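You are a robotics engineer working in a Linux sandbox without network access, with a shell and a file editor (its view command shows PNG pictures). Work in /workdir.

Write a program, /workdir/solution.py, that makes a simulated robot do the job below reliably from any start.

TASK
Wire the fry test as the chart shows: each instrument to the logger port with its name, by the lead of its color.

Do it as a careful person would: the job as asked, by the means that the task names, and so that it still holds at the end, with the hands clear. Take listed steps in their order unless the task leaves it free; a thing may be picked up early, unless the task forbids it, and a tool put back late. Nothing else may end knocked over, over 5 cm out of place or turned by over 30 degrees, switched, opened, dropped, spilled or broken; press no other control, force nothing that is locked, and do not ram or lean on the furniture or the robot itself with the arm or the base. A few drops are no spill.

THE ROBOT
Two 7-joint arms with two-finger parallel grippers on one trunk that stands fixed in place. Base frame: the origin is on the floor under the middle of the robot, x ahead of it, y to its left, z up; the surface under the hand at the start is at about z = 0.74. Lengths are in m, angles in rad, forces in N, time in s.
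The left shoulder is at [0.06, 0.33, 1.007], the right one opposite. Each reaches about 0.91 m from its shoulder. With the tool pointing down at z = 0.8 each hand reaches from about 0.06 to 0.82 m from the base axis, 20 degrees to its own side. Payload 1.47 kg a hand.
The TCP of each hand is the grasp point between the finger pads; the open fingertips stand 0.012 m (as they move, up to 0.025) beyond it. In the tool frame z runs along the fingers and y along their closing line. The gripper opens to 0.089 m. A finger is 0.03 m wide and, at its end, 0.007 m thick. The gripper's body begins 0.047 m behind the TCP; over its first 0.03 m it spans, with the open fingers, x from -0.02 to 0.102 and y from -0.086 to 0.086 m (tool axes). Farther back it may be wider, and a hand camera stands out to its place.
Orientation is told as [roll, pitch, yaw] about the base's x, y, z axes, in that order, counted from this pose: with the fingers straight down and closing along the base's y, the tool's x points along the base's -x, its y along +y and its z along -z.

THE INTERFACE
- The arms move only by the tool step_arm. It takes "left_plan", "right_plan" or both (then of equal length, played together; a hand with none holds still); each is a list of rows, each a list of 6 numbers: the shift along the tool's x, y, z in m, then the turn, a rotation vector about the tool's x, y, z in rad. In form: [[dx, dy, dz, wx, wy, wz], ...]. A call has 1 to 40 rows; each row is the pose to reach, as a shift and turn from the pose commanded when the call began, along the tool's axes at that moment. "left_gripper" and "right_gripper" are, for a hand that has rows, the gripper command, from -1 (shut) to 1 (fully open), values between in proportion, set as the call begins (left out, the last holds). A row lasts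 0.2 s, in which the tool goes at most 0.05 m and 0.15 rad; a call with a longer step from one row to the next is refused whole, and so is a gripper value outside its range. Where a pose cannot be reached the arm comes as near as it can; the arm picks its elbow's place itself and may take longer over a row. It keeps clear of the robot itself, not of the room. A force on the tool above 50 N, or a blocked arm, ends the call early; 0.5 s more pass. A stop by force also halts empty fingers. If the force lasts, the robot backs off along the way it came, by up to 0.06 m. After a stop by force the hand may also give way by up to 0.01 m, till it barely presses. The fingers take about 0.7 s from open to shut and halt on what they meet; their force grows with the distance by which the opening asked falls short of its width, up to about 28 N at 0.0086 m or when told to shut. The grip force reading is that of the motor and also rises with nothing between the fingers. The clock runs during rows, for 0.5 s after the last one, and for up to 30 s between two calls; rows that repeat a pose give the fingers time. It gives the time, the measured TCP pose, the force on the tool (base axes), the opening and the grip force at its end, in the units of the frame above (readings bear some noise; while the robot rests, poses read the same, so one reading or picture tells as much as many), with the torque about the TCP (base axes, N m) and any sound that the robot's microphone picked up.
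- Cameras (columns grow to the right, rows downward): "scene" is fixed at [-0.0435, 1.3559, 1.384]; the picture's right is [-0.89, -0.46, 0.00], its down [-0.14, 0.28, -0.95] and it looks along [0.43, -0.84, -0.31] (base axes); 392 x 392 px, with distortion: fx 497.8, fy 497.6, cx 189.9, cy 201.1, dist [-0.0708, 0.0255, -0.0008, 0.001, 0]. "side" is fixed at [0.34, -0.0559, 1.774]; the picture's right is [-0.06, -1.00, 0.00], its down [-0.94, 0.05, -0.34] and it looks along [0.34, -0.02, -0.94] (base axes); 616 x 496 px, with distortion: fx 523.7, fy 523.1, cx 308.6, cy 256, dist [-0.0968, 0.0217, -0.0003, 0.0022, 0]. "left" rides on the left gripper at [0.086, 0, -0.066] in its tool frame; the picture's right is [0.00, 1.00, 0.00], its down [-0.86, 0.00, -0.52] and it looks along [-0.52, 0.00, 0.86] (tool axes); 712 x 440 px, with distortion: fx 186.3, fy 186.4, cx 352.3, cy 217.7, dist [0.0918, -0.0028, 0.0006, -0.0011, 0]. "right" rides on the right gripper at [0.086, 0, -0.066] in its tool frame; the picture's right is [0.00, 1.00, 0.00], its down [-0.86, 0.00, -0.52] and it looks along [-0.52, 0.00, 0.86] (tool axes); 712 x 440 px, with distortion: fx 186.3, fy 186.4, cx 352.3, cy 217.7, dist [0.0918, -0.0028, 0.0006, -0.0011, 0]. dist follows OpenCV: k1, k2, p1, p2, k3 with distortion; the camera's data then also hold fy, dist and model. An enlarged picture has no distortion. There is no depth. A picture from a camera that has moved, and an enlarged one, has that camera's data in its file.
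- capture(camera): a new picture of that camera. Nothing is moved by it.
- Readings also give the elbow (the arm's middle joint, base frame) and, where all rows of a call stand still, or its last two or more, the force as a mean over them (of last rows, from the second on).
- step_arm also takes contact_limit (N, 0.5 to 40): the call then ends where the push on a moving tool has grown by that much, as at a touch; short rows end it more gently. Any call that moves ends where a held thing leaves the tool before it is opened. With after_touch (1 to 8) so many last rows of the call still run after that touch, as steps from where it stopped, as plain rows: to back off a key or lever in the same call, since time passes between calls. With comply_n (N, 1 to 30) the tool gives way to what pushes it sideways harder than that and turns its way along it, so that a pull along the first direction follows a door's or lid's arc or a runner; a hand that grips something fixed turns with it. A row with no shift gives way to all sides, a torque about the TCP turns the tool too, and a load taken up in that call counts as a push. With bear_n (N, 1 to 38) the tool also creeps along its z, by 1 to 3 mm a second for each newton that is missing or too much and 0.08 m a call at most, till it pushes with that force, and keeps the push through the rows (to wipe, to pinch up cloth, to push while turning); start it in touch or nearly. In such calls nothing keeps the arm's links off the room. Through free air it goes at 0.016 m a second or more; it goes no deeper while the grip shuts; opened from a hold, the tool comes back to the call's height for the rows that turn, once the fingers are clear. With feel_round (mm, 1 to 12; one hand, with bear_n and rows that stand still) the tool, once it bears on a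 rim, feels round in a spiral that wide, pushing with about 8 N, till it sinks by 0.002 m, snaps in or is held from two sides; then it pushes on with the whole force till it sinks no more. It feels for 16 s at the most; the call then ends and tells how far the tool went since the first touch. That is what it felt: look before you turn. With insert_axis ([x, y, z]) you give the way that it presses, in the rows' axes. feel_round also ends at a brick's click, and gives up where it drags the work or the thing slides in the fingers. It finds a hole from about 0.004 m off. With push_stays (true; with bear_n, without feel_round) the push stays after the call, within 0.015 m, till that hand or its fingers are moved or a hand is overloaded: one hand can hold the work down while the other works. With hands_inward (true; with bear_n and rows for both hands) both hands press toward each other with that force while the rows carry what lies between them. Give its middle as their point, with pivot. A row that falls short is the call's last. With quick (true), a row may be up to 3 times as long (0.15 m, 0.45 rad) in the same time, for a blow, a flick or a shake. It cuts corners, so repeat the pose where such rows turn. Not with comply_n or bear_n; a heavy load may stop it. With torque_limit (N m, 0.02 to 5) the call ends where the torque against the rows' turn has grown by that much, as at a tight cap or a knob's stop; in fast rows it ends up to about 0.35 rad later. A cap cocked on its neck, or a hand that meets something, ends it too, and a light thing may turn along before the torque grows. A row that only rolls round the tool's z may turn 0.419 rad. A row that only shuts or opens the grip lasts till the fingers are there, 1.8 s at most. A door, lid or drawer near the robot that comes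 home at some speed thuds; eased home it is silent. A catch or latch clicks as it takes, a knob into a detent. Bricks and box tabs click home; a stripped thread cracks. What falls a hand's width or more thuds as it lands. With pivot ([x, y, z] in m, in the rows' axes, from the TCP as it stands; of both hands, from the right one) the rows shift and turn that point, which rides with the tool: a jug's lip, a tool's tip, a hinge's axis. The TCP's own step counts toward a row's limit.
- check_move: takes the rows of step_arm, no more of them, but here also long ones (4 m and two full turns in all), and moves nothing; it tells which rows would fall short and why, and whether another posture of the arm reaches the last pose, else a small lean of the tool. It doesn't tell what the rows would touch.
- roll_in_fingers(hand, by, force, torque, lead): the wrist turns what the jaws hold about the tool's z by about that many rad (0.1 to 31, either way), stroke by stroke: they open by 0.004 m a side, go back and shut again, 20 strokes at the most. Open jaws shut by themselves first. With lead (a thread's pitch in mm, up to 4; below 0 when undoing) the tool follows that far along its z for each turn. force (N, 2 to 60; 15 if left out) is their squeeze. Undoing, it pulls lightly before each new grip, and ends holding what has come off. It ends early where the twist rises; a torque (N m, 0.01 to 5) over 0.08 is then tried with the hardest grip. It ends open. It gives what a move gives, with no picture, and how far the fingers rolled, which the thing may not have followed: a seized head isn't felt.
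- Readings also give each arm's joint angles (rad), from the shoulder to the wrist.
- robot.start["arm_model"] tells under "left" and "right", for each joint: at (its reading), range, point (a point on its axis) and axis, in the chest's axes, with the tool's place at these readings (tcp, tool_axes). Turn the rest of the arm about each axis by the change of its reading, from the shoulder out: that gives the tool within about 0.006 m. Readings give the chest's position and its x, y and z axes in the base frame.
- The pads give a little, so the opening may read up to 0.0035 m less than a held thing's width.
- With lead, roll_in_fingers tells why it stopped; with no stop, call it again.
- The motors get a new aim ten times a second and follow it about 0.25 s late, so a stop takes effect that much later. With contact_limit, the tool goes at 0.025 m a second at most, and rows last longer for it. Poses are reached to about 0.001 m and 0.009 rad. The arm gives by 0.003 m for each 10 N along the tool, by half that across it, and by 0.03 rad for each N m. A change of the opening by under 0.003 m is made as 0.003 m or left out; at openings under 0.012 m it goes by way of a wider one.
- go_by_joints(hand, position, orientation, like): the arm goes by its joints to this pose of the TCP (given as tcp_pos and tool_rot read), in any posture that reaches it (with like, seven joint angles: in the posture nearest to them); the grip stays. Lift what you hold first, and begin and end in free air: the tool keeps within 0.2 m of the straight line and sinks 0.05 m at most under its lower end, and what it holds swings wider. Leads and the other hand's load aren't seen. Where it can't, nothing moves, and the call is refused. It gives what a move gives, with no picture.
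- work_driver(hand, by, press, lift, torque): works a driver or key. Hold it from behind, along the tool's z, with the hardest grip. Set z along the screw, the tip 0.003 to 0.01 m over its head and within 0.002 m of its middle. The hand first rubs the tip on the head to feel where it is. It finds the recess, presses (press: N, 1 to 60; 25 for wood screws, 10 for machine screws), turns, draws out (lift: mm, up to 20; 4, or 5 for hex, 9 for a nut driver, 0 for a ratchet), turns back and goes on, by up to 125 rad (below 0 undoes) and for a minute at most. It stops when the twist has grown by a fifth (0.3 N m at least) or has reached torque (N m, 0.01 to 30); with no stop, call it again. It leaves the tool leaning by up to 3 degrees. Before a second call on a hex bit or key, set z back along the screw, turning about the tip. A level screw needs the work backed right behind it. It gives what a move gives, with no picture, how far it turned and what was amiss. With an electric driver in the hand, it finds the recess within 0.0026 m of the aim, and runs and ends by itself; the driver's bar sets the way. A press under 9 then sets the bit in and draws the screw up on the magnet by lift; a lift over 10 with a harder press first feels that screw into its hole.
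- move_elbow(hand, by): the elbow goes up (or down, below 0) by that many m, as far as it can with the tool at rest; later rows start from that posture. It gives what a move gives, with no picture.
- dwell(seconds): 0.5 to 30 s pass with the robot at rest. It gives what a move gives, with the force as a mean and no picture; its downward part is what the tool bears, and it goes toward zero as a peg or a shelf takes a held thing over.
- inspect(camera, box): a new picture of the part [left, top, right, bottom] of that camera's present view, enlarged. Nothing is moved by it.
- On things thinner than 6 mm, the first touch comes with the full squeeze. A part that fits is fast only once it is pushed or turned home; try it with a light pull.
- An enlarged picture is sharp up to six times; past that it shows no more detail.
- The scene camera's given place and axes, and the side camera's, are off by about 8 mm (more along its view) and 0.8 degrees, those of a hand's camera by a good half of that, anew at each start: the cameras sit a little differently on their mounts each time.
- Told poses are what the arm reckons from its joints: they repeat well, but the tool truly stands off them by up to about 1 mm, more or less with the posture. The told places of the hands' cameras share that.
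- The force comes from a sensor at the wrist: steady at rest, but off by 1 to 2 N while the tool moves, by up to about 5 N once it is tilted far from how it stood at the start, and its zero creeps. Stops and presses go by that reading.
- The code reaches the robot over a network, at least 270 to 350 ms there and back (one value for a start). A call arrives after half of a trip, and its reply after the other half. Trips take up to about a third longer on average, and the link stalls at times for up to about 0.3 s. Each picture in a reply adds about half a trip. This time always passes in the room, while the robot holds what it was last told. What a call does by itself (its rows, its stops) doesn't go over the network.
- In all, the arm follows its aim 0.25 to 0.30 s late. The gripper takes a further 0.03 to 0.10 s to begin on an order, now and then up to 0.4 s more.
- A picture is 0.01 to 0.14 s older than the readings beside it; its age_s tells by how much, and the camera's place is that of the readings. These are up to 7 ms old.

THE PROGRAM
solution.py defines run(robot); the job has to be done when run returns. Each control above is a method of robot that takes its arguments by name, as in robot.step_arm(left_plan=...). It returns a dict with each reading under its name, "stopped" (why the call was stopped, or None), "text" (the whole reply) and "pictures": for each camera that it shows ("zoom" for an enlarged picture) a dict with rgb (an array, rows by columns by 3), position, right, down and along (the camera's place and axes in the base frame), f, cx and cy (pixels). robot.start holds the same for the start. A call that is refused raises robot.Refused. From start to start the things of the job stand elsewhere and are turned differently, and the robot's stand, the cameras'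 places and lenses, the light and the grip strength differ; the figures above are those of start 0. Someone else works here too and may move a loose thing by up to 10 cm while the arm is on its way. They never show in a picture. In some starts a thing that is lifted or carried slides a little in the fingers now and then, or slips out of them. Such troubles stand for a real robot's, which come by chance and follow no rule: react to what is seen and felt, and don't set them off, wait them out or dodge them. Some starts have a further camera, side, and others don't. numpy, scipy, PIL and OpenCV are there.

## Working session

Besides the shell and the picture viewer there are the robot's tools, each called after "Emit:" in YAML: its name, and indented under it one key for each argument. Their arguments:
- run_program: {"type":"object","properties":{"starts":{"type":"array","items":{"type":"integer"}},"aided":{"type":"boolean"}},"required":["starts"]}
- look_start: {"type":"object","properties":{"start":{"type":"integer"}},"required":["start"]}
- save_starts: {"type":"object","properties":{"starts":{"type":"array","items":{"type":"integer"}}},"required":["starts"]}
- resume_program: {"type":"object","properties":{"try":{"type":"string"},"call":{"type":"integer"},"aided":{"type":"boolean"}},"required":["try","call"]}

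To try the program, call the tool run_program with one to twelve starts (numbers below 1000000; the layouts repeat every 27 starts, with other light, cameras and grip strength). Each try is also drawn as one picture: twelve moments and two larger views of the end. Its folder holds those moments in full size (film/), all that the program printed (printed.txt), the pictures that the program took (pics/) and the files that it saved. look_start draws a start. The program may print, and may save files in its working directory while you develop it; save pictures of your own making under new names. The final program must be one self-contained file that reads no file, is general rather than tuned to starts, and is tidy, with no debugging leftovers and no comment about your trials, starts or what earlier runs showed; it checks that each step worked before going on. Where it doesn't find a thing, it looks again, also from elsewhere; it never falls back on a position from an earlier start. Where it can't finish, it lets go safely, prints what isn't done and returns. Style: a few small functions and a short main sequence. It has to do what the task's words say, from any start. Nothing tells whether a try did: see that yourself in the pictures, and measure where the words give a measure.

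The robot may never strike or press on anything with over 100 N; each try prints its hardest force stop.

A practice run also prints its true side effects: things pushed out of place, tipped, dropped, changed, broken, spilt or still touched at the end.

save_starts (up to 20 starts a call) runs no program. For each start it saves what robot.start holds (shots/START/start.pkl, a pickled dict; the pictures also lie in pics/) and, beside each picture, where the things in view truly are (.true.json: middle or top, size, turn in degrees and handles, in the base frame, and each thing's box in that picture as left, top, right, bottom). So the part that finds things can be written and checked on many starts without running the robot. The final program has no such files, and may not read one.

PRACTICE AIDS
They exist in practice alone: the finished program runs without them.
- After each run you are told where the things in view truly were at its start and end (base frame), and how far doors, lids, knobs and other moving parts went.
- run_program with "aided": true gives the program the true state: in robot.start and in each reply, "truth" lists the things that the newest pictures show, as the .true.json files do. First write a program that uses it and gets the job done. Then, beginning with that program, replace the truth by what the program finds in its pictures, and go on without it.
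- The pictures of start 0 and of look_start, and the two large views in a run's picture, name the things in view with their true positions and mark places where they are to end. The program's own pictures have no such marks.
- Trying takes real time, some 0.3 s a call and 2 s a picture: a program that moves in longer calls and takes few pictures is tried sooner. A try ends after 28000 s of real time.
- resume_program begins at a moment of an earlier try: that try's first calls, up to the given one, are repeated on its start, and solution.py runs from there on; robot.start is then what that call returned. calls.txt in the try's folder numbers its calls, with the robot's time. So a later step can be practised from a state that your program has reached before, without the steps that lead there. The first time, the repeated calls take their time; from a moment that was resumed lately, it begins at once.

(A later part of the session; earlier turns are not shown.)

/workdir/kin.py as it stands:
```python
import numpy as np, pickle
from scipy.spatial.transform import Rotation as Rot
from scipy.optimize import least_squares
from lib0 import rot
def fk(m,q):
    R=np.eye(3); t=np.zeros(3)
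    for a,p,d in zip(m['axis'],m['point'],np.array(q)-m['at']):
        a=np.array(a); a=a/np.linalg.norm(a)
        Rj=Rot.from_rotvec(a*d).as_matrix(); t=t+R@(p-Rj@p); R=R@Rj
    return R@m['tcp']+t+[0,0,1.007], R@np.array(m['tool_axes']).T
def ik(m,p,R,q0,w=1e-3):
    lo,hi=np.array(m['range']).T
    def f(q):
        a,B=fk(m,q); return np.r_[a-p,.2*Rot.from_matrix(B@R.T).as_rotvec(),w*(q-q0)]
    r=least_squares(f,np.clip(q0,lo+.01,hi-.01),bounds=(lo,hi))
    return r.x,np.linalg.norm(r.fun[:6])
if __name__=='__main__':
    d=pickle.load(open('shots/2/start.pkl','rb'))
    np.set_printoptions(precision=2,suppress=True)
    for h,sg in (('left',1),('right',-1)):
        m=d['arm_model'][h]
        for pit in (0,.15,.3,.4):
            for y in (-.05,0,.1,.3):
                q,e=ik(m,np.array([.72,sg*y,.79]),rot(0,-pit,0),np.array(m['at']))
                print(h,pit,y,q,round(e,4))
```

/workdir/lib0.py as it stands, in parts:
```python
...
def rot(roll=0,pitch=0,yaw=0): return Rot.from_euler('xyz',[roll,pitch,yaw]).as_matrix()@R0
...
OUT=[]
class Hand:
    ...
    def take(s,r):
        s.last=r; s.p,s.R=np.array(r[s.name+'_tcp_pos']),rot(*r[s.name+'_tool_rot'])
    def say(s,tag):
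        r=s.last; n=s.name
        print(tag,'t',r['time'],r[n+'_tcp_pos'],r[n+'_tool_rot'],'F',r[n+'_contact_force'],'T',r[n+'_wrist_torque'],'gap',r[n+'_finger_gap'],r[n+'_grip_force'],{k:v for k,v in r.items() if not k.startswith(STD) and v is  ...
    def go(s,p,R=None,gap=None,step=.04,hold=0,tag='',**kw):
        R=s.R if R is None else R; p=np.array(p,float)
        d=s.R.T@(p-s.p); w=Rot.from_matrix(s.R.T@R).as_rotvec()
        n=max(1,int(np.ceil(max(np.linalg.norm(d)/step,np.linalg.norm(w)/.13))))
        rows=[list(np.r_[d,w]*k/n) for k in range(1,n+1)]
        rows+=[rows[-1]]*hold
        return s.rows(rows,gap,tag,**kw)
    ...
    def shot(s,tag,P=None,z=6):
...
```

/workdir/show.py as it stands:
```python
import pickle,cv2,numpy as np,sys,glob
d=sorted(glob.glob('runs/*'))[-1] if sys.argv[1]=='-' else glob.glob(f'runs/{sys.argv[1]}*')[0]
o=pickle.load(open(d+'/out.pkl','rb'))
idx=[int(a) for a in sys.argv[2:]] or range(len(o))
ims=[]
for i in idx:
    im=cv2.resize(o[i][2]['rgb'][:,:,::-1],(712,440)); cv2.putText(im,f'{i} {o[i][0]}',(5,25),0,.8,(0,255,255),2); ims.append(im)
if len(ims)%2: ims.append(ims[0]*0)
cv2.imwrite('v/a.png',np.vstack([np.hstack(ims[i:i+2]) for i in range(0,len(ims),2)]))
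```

```bash
cd /workdir; grep -v '^#' $(ls -d runs/* | tail -1)/printed.txt | cut -c1-150; python3 show.py - 
```

```text
 t 2.8 [0.6254, -0.0847, 0.8513] [-0.002, -0.249, -0.169] F [0.0, -0.2, 0.0] T [0.01, -0.01, 0.0] gap 0.032 0.0 {'right hand out of reach, approached 
   dwell t 4.1 [0.6254, -0.0847, 0.8518] [-0.002, -0.249, -0.169] F [0.0, -0.3, 0.2] T [0.04, 0.0, 0.01] gap 0.032 0.1 {}
   dwell t 5.4 [0.6254, -0.0846, 0.8518] [-0.002, -0.249, -0.169] F [0.1, -0.3, 0.0] T [0.04, 0.01, 0.01] gap 0.032 0.1 {}
   dwell t 6.7 [0.6254, -0.0846, 0.8518] [-0.002, -0.249, -0.169] F [0.0, -0.1, 0.2] T [0.01, 0.0, 0.0] gap 0.032 0.0 {}
   dwell t 8.0 [0.6254, -0.0847, 0.8518] [-0.002, -0.249, -0.169] F [0.1, -0.2, 0.0] T [0.02, 0.0, 0.01] gap 0.032 0.1 {}
 t 9.1 [0.6257, -0.0788, 0.8429] [0.003, -0.257, -0.162] F [-0.1, -0.1, -0.2] T [0.01, -0.02, 0.0] gap 0.032 0.0 {'right hand out of reach, approached
   dwell t 10.4 [0.6257, -0.0789, 0.843] [0.003, -0.257, -0.162] F [-0.1, -0.1, -0.1] T [0.01, -0.01, 0.0] gap 0.032 0.0 {}
   dwell t 11.7 [0.6257, -0.0789, 0.843] [0.003, -0.257, -0.162] F [-0.1, -0.1, 0.0] T [0.02, -0.02, 0.0] gap 0.032 0.0 {}
   dwell t 13.0 [0.6257, -0.0789, 0.843] [0.003, -0.257, -0.162] F [-0.1, -0.1, 0.0] T [0.01, -0.02, 0.0] gap 0.032 0.1 {}
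close t 14.7 [0.6257, -0.0789, 0.843] [0.003, -0.257, -0.162] F [-0.1, 0.0, 0.0] T [0.0, -0.02, 0.0] gap 0.0 22.9 {}
 t 15.7 [0.6269, -0.0764, 0.8416] [0.003, -0.257, -0.162] F [0.0, -0.1, 0.1] T [0.02, 0.0, 0.01] gap 0.0 22.7 {'right hand out of reach, approached as
 t 16.9 [0.6634, -0.1141, 0.8742] [-0.005, -0.3, 0.009] F [0.0, 0.0, -0.1] T [0.0, -0.01, 0.0] gap 0.0 22.9 {}
   dwell t 18.2 [0.6632, -0.1142, 0.8741] [-0.005, -0.302, 0.005] F [0.0, -0.2, -0.1] T [0.02, -0.01, 0.01] gap 0.0 22.8 {}
   dwell t 19.5 [0.6632, -0.1142, 0.8742] [-0.005, -0.302, 0.005] F [0.1, -0.1, -0.1] T [0.01, 0.0, 0.0] gap 0.0 22.5 {}
   dwell t 20.8 [0.6632, -0.1142, 0.8742] [-0.005, -0.302, 0.005] F [0.0, -0.2, -0.1] T [0.02, -0.01, 0.01] gap 0.0 23.1 {}
OFF 0 0 (0, 0, 0) before [-3.2941  0.2467  0.6356] after [ 8.6059 -0.3533  0.9356] [0.2, -0.1, 0.0] None
OFF 1 0 (0, 0, 0) before [-4.0997  1.7406 -0.2317] after [ 7.5003  1.3406 -0.3317] [-0.2, -0.3, 0.3] None
OFF 2 0 (0, 0, 0) before [-4.0941  2.3467 -0.2644] after [ 7.5059  2.1467 -0.3644] [0.2, 0.0, -0.2] None
OFF 3 0 (0, 0, 0) before [-3.803   3.4824  0.5664] after [7.697  3.2824 0.5664] [0.2, -0.2, -0.2] None
OFF -1 0 (0, 0, 0) before [-3.9078 -1.4445 -0.1336] after [ 7.9922 -1.8445  0.2664] [0.1, -0.1, 0.0] None
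OFF -2 0 (0, 0, 0) before [-4.0987 -1.6649  0.4677] after [ 8.3013 -2.4649  0.5677] [0.0, -0.1, 0.0] None
OFF -3 0 (0, 0, 0) before [-3.7071 -3.8118 -0.6336] after [ 7.9929 -3.8118 -0.3336] [0.0, -0.2, -0.1] None
OFF 0 1 (0, 0, 0) before [-4.2991  0.5082  0.8683] after [7.6009 0.6082 0.7683] [0.1, 0.0, -0.1] None
OFF 0 2 (0, 0, 0) before [-3.9998  1.3808  2.8376] after [7.7026 1.2803 2.3053] [0.3, 0.0, 0.0] None
OFF 0 3 (0, 0, 0) before [-4.5837 -0.5137  3.5761] after [ 7.5163 -1.0137  3.6761] [0.2, 0.1, -0.2] None
OFF 0 -1 (0, 0, 0) before [-4.2967  0.7375 -1.6644] after [ 7.9033  0.5375 -1.9644] [0.1, 0.1, -0.3] None
OFF 0 -2 (0, 0, 0) before [-4.213  -0.5453 -1.868 ] after [ 7.6922 -1.0445 -2.3336] [0.0, 0.1, 0.0] None
OFF 0 -3 (0, 0, 0) before [-4.1941  0.1467 -2.8644] after [ 7.7059  0.0467 -2.5644] [-0.1, 0.2, 0.0] None
OFF 0 0 (0, 5, 0) before [-4.2934  0.0834 -0.3256] after [7.8066 0.1834 0.2744] [0.2, 0.1, -0.2] None
OFF 0 0 (0, 0, 5) before [-3.8376  0.2479 -0.3346] after [7.8624 0.1479 0.0654] [0.2, -0.2, -0.1] None
OFF 0 0 (5, 0, 0) before [-3.9399 -0.0605 -0.1723] after [ 8.4601 -0.1605 -0.4723] [0.0, 0.2, -0.5] None
push t 176.9 [0.6812, -0.1141, 0.8746] [-0.002, -0.304, 0.007] F [0.0, 0.1, -0.3] T [-0.02, -0.01, 0.0] gap 0.0 22.6 {}
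push t 179.0 [0.6845, -0.1138, 0.8747] [0.002, -0.29, -0.004] F [0.1, 0.1, -0.4] T [-0.01, -0.01, -0.01] gap 0.0 22.7 {}
push t 181.0 [0.6882, -0.1139, 0.8748] [-0.002, -0.302, 0.005] F [0.2, 0.2, -0.2] T [-0.03, 0.02, -0.01] gap 0.0 23.0 {}
push t 183.0 [0.6907, -0.1139, 0.8749] [-0.002, -0.304, -0.004] F [0.2, 0.0, -0.2] T [0.01, 0.03, 0.0] gap 0.0 22.9 {}
push t 185.1 [0.6939, -0.114, 0.8747] [0.005, -0.298, -0.005] F [0.2, -0.1, -0.2] T [0.02, 0.03, 0.0] gap 0.0 22.7 {}
push t 187.1 [0.6966, -0.114, 0.8749] [0.005, -0.298, 0.003] F [0.0, 0.1, -0.3] T [-0.01, -0.01, 0.0] gap 0.0 23.2 {}
push t 189.1 [0.7, -0.1138, 0.8748] [-0.002, -0.304, 0.005] F [0.1, 0.3, -0.4] T [-0.04, -0.01, -0.02] gap 0.0 22.6 {}
push t 191.1 [0.7034, -0.1137, 0.875] [-0.005, -0.298, 0.0] F [0.2, 0.0, -0.1] T [0.0, 0.03, -0.01] gap 0.0 22.7 {}
push t 193.2 [0.7057, -0.1137, 0.8749] [-0.005, -0.298, 0.0] F [0.0, 0.1, -0.3] T [0.0, -0.02, 0.0] gap 0.0 22.5 {}
push t 195.2 [0.7094, -0.1141, 0.8749] [0.007, -0.302, -0.003] F [0.1, 0.1, -0.3] T [0.0, 0.0, 0.0] gap 0.0 23.1 {}
open t 196.8 [0.7094, -0.1141, 0.8749] [0.007, -0.302, -0.003] F [0.2, 0.0, -0.4] T [0.01, 0.02, 0.0] gap 0.03 0.1 {}
 t 198.3 [0.6895, -0.1138, 0.9342] [0.007, -0.302, -0.003] F [0.1, 0.0, -0.3] T [0.01, 0.0, 0.0] gap 0.03 0.1 {}
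 t 201.2 [0.4995, -0.3503, 0.9512] [0.002, -0.003, 0.004] F [0.5, 0.5, -0.4] T [-0.07, 0.07, 0.0] gap 0.03 0.1 {}
 t 203.9 [0.602, 0.1045, 0.8206] [0.0, -0.295, -0.328] F [0.8, 0.4, -0.2] T [-0.05, 0.09, -0.03] gap 0.032 0.0 {}
   dwell t 205.3 [0.6019, 0.1042, 0.8208] [-0.002, -0.295, -0.328] F [0.5, 0.2, 0.1] T [-0.02, 0.07, -0.02] gap 0.032 0.0 {}
   dwell t 206.6 [0.6019, 0.1042, 0.8207] [-0.002, -0.295, -0.328] F [0.8, 0.2, 0.1] T [-0.03, 0.11, -0.03] gap 0.032 0.0 {}
   dwell t 207.9 [0.6019, 0.1042, 0.8207] [-0.002, -0.295, -0.328] F [0.6, 0.2, 0.0] T [-0.02, 0.08, -0.02] gap 0.032 0.0 {}
   dwell t 209.2 [0.6019, 0.1042, 0.8207] [-0.002, -0.295, -0.328] F [0.5, 0.1, -0.1] T [-0.01, 0.06, -0.02] gap 0.032 0.0 {}
 t 210.6 [0.6024, 0.1046, 0.769] [0.002, -0.305, -0.339] F [0.7, 0.2, -0.2] T [-0.03, 0.09, -0.02] gap 0.032 0.1 {}
   dwell t 211.9 [0.6025, 0.1047, 0.7695] [0.002, -0.305, -0.339] F [0.6, 0.2, -0.3] T [-0.03, 0.06, -0.02] gap 0.032 0.1 {}
   dwell t 213.2 [0.6025, 0.1047, 0.7695] [0.002, -0.305, -0.339] F [0.2, 0.1, 0.0] T [-0.02, 0.03, -0.01] gap 0.032 0.0 {}
   dwell t 214.5 [0.6025, 0.1047, 0.7695] [0.002, -0.305, -0.339] F [0.7, 0.1, 0.0] T [-0.01, 0.1, -0.02] gap 0.032 0.1 {}
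close t 216.2 [0.6025, 0.1047, 0.7695] [0.002, -0.305, -0.339] F [0.5, 0.1, -0.3] T [-0.02, 0.06, -0.01] gap 0.0128 28.0 {}
 t 217.4 [0.6015, 0.1038, 0.8103] [0.002, -0.304, -0.339] F [0.8, 0.5, -0.6] T [-0.07, 0.09, -0.04] gap 0.0128 28.0 {}
 t 219.0 [0.6589, 0.0127, 0.8001] [0.0, -0.304, 0.0] F [1.0, -0.2, -0.2] T [0.04, 0.12, 0.0] gap 0.0132 27.7 {}
   dwell t 220.3 [0.6589, 0.0127, 0.8003] [0.0, -0.304, 0.0] F [0.3, 0.3, -0.4] T [-0.04, 0.02, -0.02] gap 0.0128 28.0 {}
   dwell t 221.7 [0.6589, 0.0127, 0.8003] [0.0, -0.304, 0.0] F [0.7, 0.1, -0.2] T [-0.01, 0.08, -0.01] gap 0.0128 27.7 {}
   dwell t 223.0 [0.6589, 0.0127, 0.8003] [0.0, -0.304, 0.0] F [0.6, 0.3, -0.3] T [-0.03, 0.06, -0.02] gap 0.0128 28.7 {}
OFF 0 0 (0, 0, 0) before [-3.8084  0.1248  0.6502] after [ 4.0308 -0.2462 -0.7123] [-0.5, 0.3, -0.9] None
OFF 1 0 (0, 0, 0) before [-4.423   0.9537  0.5626] after [ 4.4308 -0.0661 -0.5123] [0.2, -0.5, -0.8] None
OFF 2 0 (0, 0, 0) before [-3.8999  2.4775  0.1013] after [ 1.4001  1.1114 -0.2981] [-0.2, -1.3, -0.5] None
OFF 3 0 (0, 0, 0) before [-3.7923  3.1339  0.3502] after [ 1.2075  1.1591 -0.3498] [-0.2, -1.2, -0.3] None
OFF -1 0 (0, 0, 0) before [-4.1641 -0.5704  0.4255] after [ 3.2983 -0.4383 -0.4999] [0.2, 0.3, -0.8] None
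OFF -2 0 (0, 0, 0) before [-3.9083 -2.7992  0.4503] after [ 0.2918 -2.124  -0.0497] [-0.5, 0.3, -0.6] None
OFF -3 0 (0, 0, 0) before [-4.4852 -3.      0.1007] after [ 0.4148 -3.2    -0.3993] [-0.4, 0.0, -0.5] None
OFF 0 1 (0, 0, 0) before [-3.8083  0.0008  1.0503] after [ 3.0308 -0.3322 -0.3121] [2.3, -0.5, -3.0] None
OFF 0 2 (0, 0, 0) before [-3.7854 -0.6091  2.3878] after [ 1.5309 -0.0757  0.3877] [0.1, 0.0, -2.0] None
OFF 0 3 (0, 0, 0) before [-4.2691  0.1243  3.2877] after [ 0.3999 -0.4653  2.9004] [-0.2, -0.2, -0.3] None
OFF 0 -1 (0, 0, 0) before [-3.8408 -0.2364 -0.7369] after [ 3.6592 -0.2364 -0.6369] [0.2, -0.1, -0.6] None
OFF 0 -2 (0, 0, 0) before [-3.8154  0.0244 -2.1871] after [ 1.5309 -0.5426 -1.5121] [0.1, -0.1, -0.2] None
OFF 0 -3 (0, 0, 0) before [-4.44    0.1247 -3.1369] after [ 0.86    0.3247 -2.3369] [0.0, 0.1, -0.1] None
OFF 0 0 (0, 5, 0) before [-4.0405  0.0061  0.2286] after [ 4.6072 -0.3294 -0.9421] [0.5, -0.9, -1.9] None
OFF 0 0 (0, 0, 5) before [-4.2902 -0.5171 -0.4749] after [ 3.6098  0.1829 -0.7749] [0.6, 0.0, -0.6] None
OFF 0 0 (5, 0, 0) before [-3.875   0.196   0.0278] after [ 4.0102 -0.4351 -0.4535] [-0.2, 0.1, -0.5] None
push t 369.6 [0.677, 0.0117, 0.8004] [0.004, -0.3, 0.0] F [0.4, 0.0, -0.4] T [-0.01, 0.03, -0.01] gap 0.0128 28.1 {}
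push t 371.6 [0.6798, 0.012, 0.7999] [0.004, -0.3, 0.0] F [0.0, -0.1, -0.6] T [0.0, -0.02, -0.01] gap 0.0128 27.5 {}
push t 373.7 [0.6816, 0.0118, 0.7993] [-0.004, -0.299, 0.001] F [-3.0, 0.8, -0.4] T [0.01, 0.04, 0.01] gap 0.0128 28.4 {}
push t 375.8 [0.683, 0.0117, 0.7994] [-0.003, -0.297, 0.0] F [-6.0, 1.2, 0.5] T [-0.04, 0.05, 0.0] gap 0.0128 28.0 {}
push t 377.8 [0.6861, 0.0119, 0.7995] [0.005, -0.297, -0.002] F [-6.6, 1.4, 1.2] T [-0.01, 0.1, 0.02] gap 0.0128 28.0 {}
push t 379.9 [0.6872, 0.0116, 0.7996] [0.006, -0.293, -0.002] F [-10.9, 2.8, 2.5] T [0.0, 0.17, 0.05] gap 0.0128 28.0 {}
push t 381.9 [0.6884, 0.0121, 0.7994] [-0.005, -0.297, 0.004] F [-14.7, 4.2, 3.9] T [0.05, 0.25, 0.1] gap 0.0128 27.9 {}
push t 384.0 [0.6921, 0.0119, 0.7994] [0.0, -0.302, 0.002] F [-14.4, 3.7, 3.6] T [0.06, 0.22, 0.09] gap 0.0132 28.0 {'heard': 'snap'}
open t 385.9 [0.6921, 0.012, 0.7994] [0.0, -0.3, 0.002] F [0.0, 0.4, -0.2] T [-0.06, -0.02, -0.03] gap 0.03 0.1 {}
 t 387.2 [0.6773, 0.0125, 0.8601] [-0.005, -0.316, 0.004] F [0.5, -0.2, 0.2] T [0.01, 0.04, -0.01] gap 0.03 0.1 {}
 t 390.7 [0.4504, 0.3501, 0.9992] [-0.002, -0.005, 0.0] F [-0.1, 0.0, 0.0] T [-0.04, -0.01, -0.01] gap 0.03 0.0 {}
```

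```bash
cd /workdir; grep -m2 -o "'right hand out of reach[^}]*" runs/006_start0/printed.txt; python3 - <<'EOF'
from kin import *
np.set_printoptions(precision=2,suppress=True)
d=pickle.load(open('shots/2/start.pkl','rb'))
m=d['arm_model']['left']
q0=np.array([.5,.3,-.2,1.9,0,1.,-2.7])
print(ik(m,np.array([.56,.22,.97]),rot(0,0,0),q0))
for x,y in((.65,-.15),(.65,0),(.65,.2),(.65,.35),(.72,.45)):
    s=''
    for yaw in (-1.5,-1.2,-.9,-.6,-.3,0,.5,1,1.5,2,2.5,3):
        q,e=ik(m,np.array([x,y,.77]),rot(0,-.3,yaw),np.array([.5,.7,-.2,1.6,0,.7,-2.6+max(yaw,0)]))
        s+=f' {yaw}:{e*1e3:.0f}({q[2]:.1f})'
    print(x,y,s)
EOF
cat lib0.py > solution.py; cat >> solution.py <<'EOF'
def run(robot):
    L=Hand(robot,'left'); R=Hand(robot,'right')
    for H,sg in ((L,1),(R,-1)):
        H.take(robot.go_by_joints(hand=H.name,position=[.56,.22*sg,.97],orientation=[0,0,0],like=[.5,.2,-.2,1.8,0,1.2,-2.75])); H.say('joints'); print(H.last[H.name+'_joint angles'])
    for H,sg in ((L,1),(R,-1)):
        for box in ([100,80,380,270],[330,80,610,270]):
            r=robot.inspect(camera=H.name,box=box); OUT.append(('survey',H.name,r['pictures']['zoom'],{k:v for k,v in H.last.items() if k!='pictures'},r.get('truth')))
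    for H,sg in ((L,1),(R,-1)):
        for y,roll,pitch,yaw in ((.25,0,-.45,0),(.2,0,-.1,0),(.2,-.35,-.3,0),(.15,.35,-.3,0),(.1,0,-.3,.6),(.03,0,-.45,0)):
            Rt=rot(sg*roll,pitch,sg*yaw); T=np.array([.716,sg*y-.03,.777])
            p=T-.19*(Rt@H.cam[0][:,2])-Rt@H.cam[1]
            H.go(p,Rt,hold=1,tag=str(p)); H.shot('sock',T,2)
        H.go([.56,.22*sg,.97],rot())
EOF
```

```text
'right hand out of reach, approached as far as the arm can': 'row 9 (row 9: joint 7 at its end (1 is at the shoulder); short by 0.027 m and 0.035 rad)'
'right hand out of reach, approached as far as the arm can': 'row 1 (row 1: joint 7 at its end (1 is at the shoulder); short by 0.022 m and 0.035 rad)'
(array([ 0.43,  0.14, -0.23,  1.86,  0.04,  1.14, -2.95]), np.float64(2.2292754793332135e-06))
0.65 -0.15  -1.5:75(1.3) -1.2:31(1.4) -0.9:0(0.8) -0.6:0(0.0) -0.3:0(-0.1) 0:0(-0.2) 0.5:8(-0.3) 1:30(-0.3) 1.5:50(-0.2) 2:65(-0.1) 2.5:69(0.0) 3:63(0.1)
0.65 0  -1.5:78(1.2) -1.2:31(1.4) -0.9:0(0.9) -0.6:0(0.3) -0.3:0(-0.0) 0:0(-0.2) 0.5:0(-0.2) 1:0(-0.2) 1.5:0(-0.2) 2:9(-0.2) 2.5:17(-0.0) 3:14(0.1)
0.65 0.2  -1.5:8(-1.3) -1.2:62(1.3) -0.9:14(1.4) -0.6:0(0.8) -0.3:0(0.2) 0:0(-0.1) 0.5:0(-0.3) 1:0(-0.3) 1.5:0(-0.3) 2:0(-0.2) 2.5:0(-0.1) 3:0(-0.1)
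0.65 0.35  -1.5:11(-1.3) -1.2:0(-1.1) -0.9:52(1.3) -0.6:3(1.5) -0.3:0(0.7) 0:0(0.1) 0.5:0(-0.2) 1:0(-0.3) 1.5:0(-0.3) 2:0(-0.3) 2.5:0(-0.2) 3:0(-0.1)
0.72 0.45  -1.5:67(-1.2) -1.2:53(-1.2) -0.9:90(1.1) -0.6:44(1.4) -0.3:0(1.2) 0:0(0.4) 0.5:0(-0.1) 1:0(-0.2) 1.5:0(-0.3) 2:0(-0.2) 2.5:0(-0.2) 3:12(-0.1)
```

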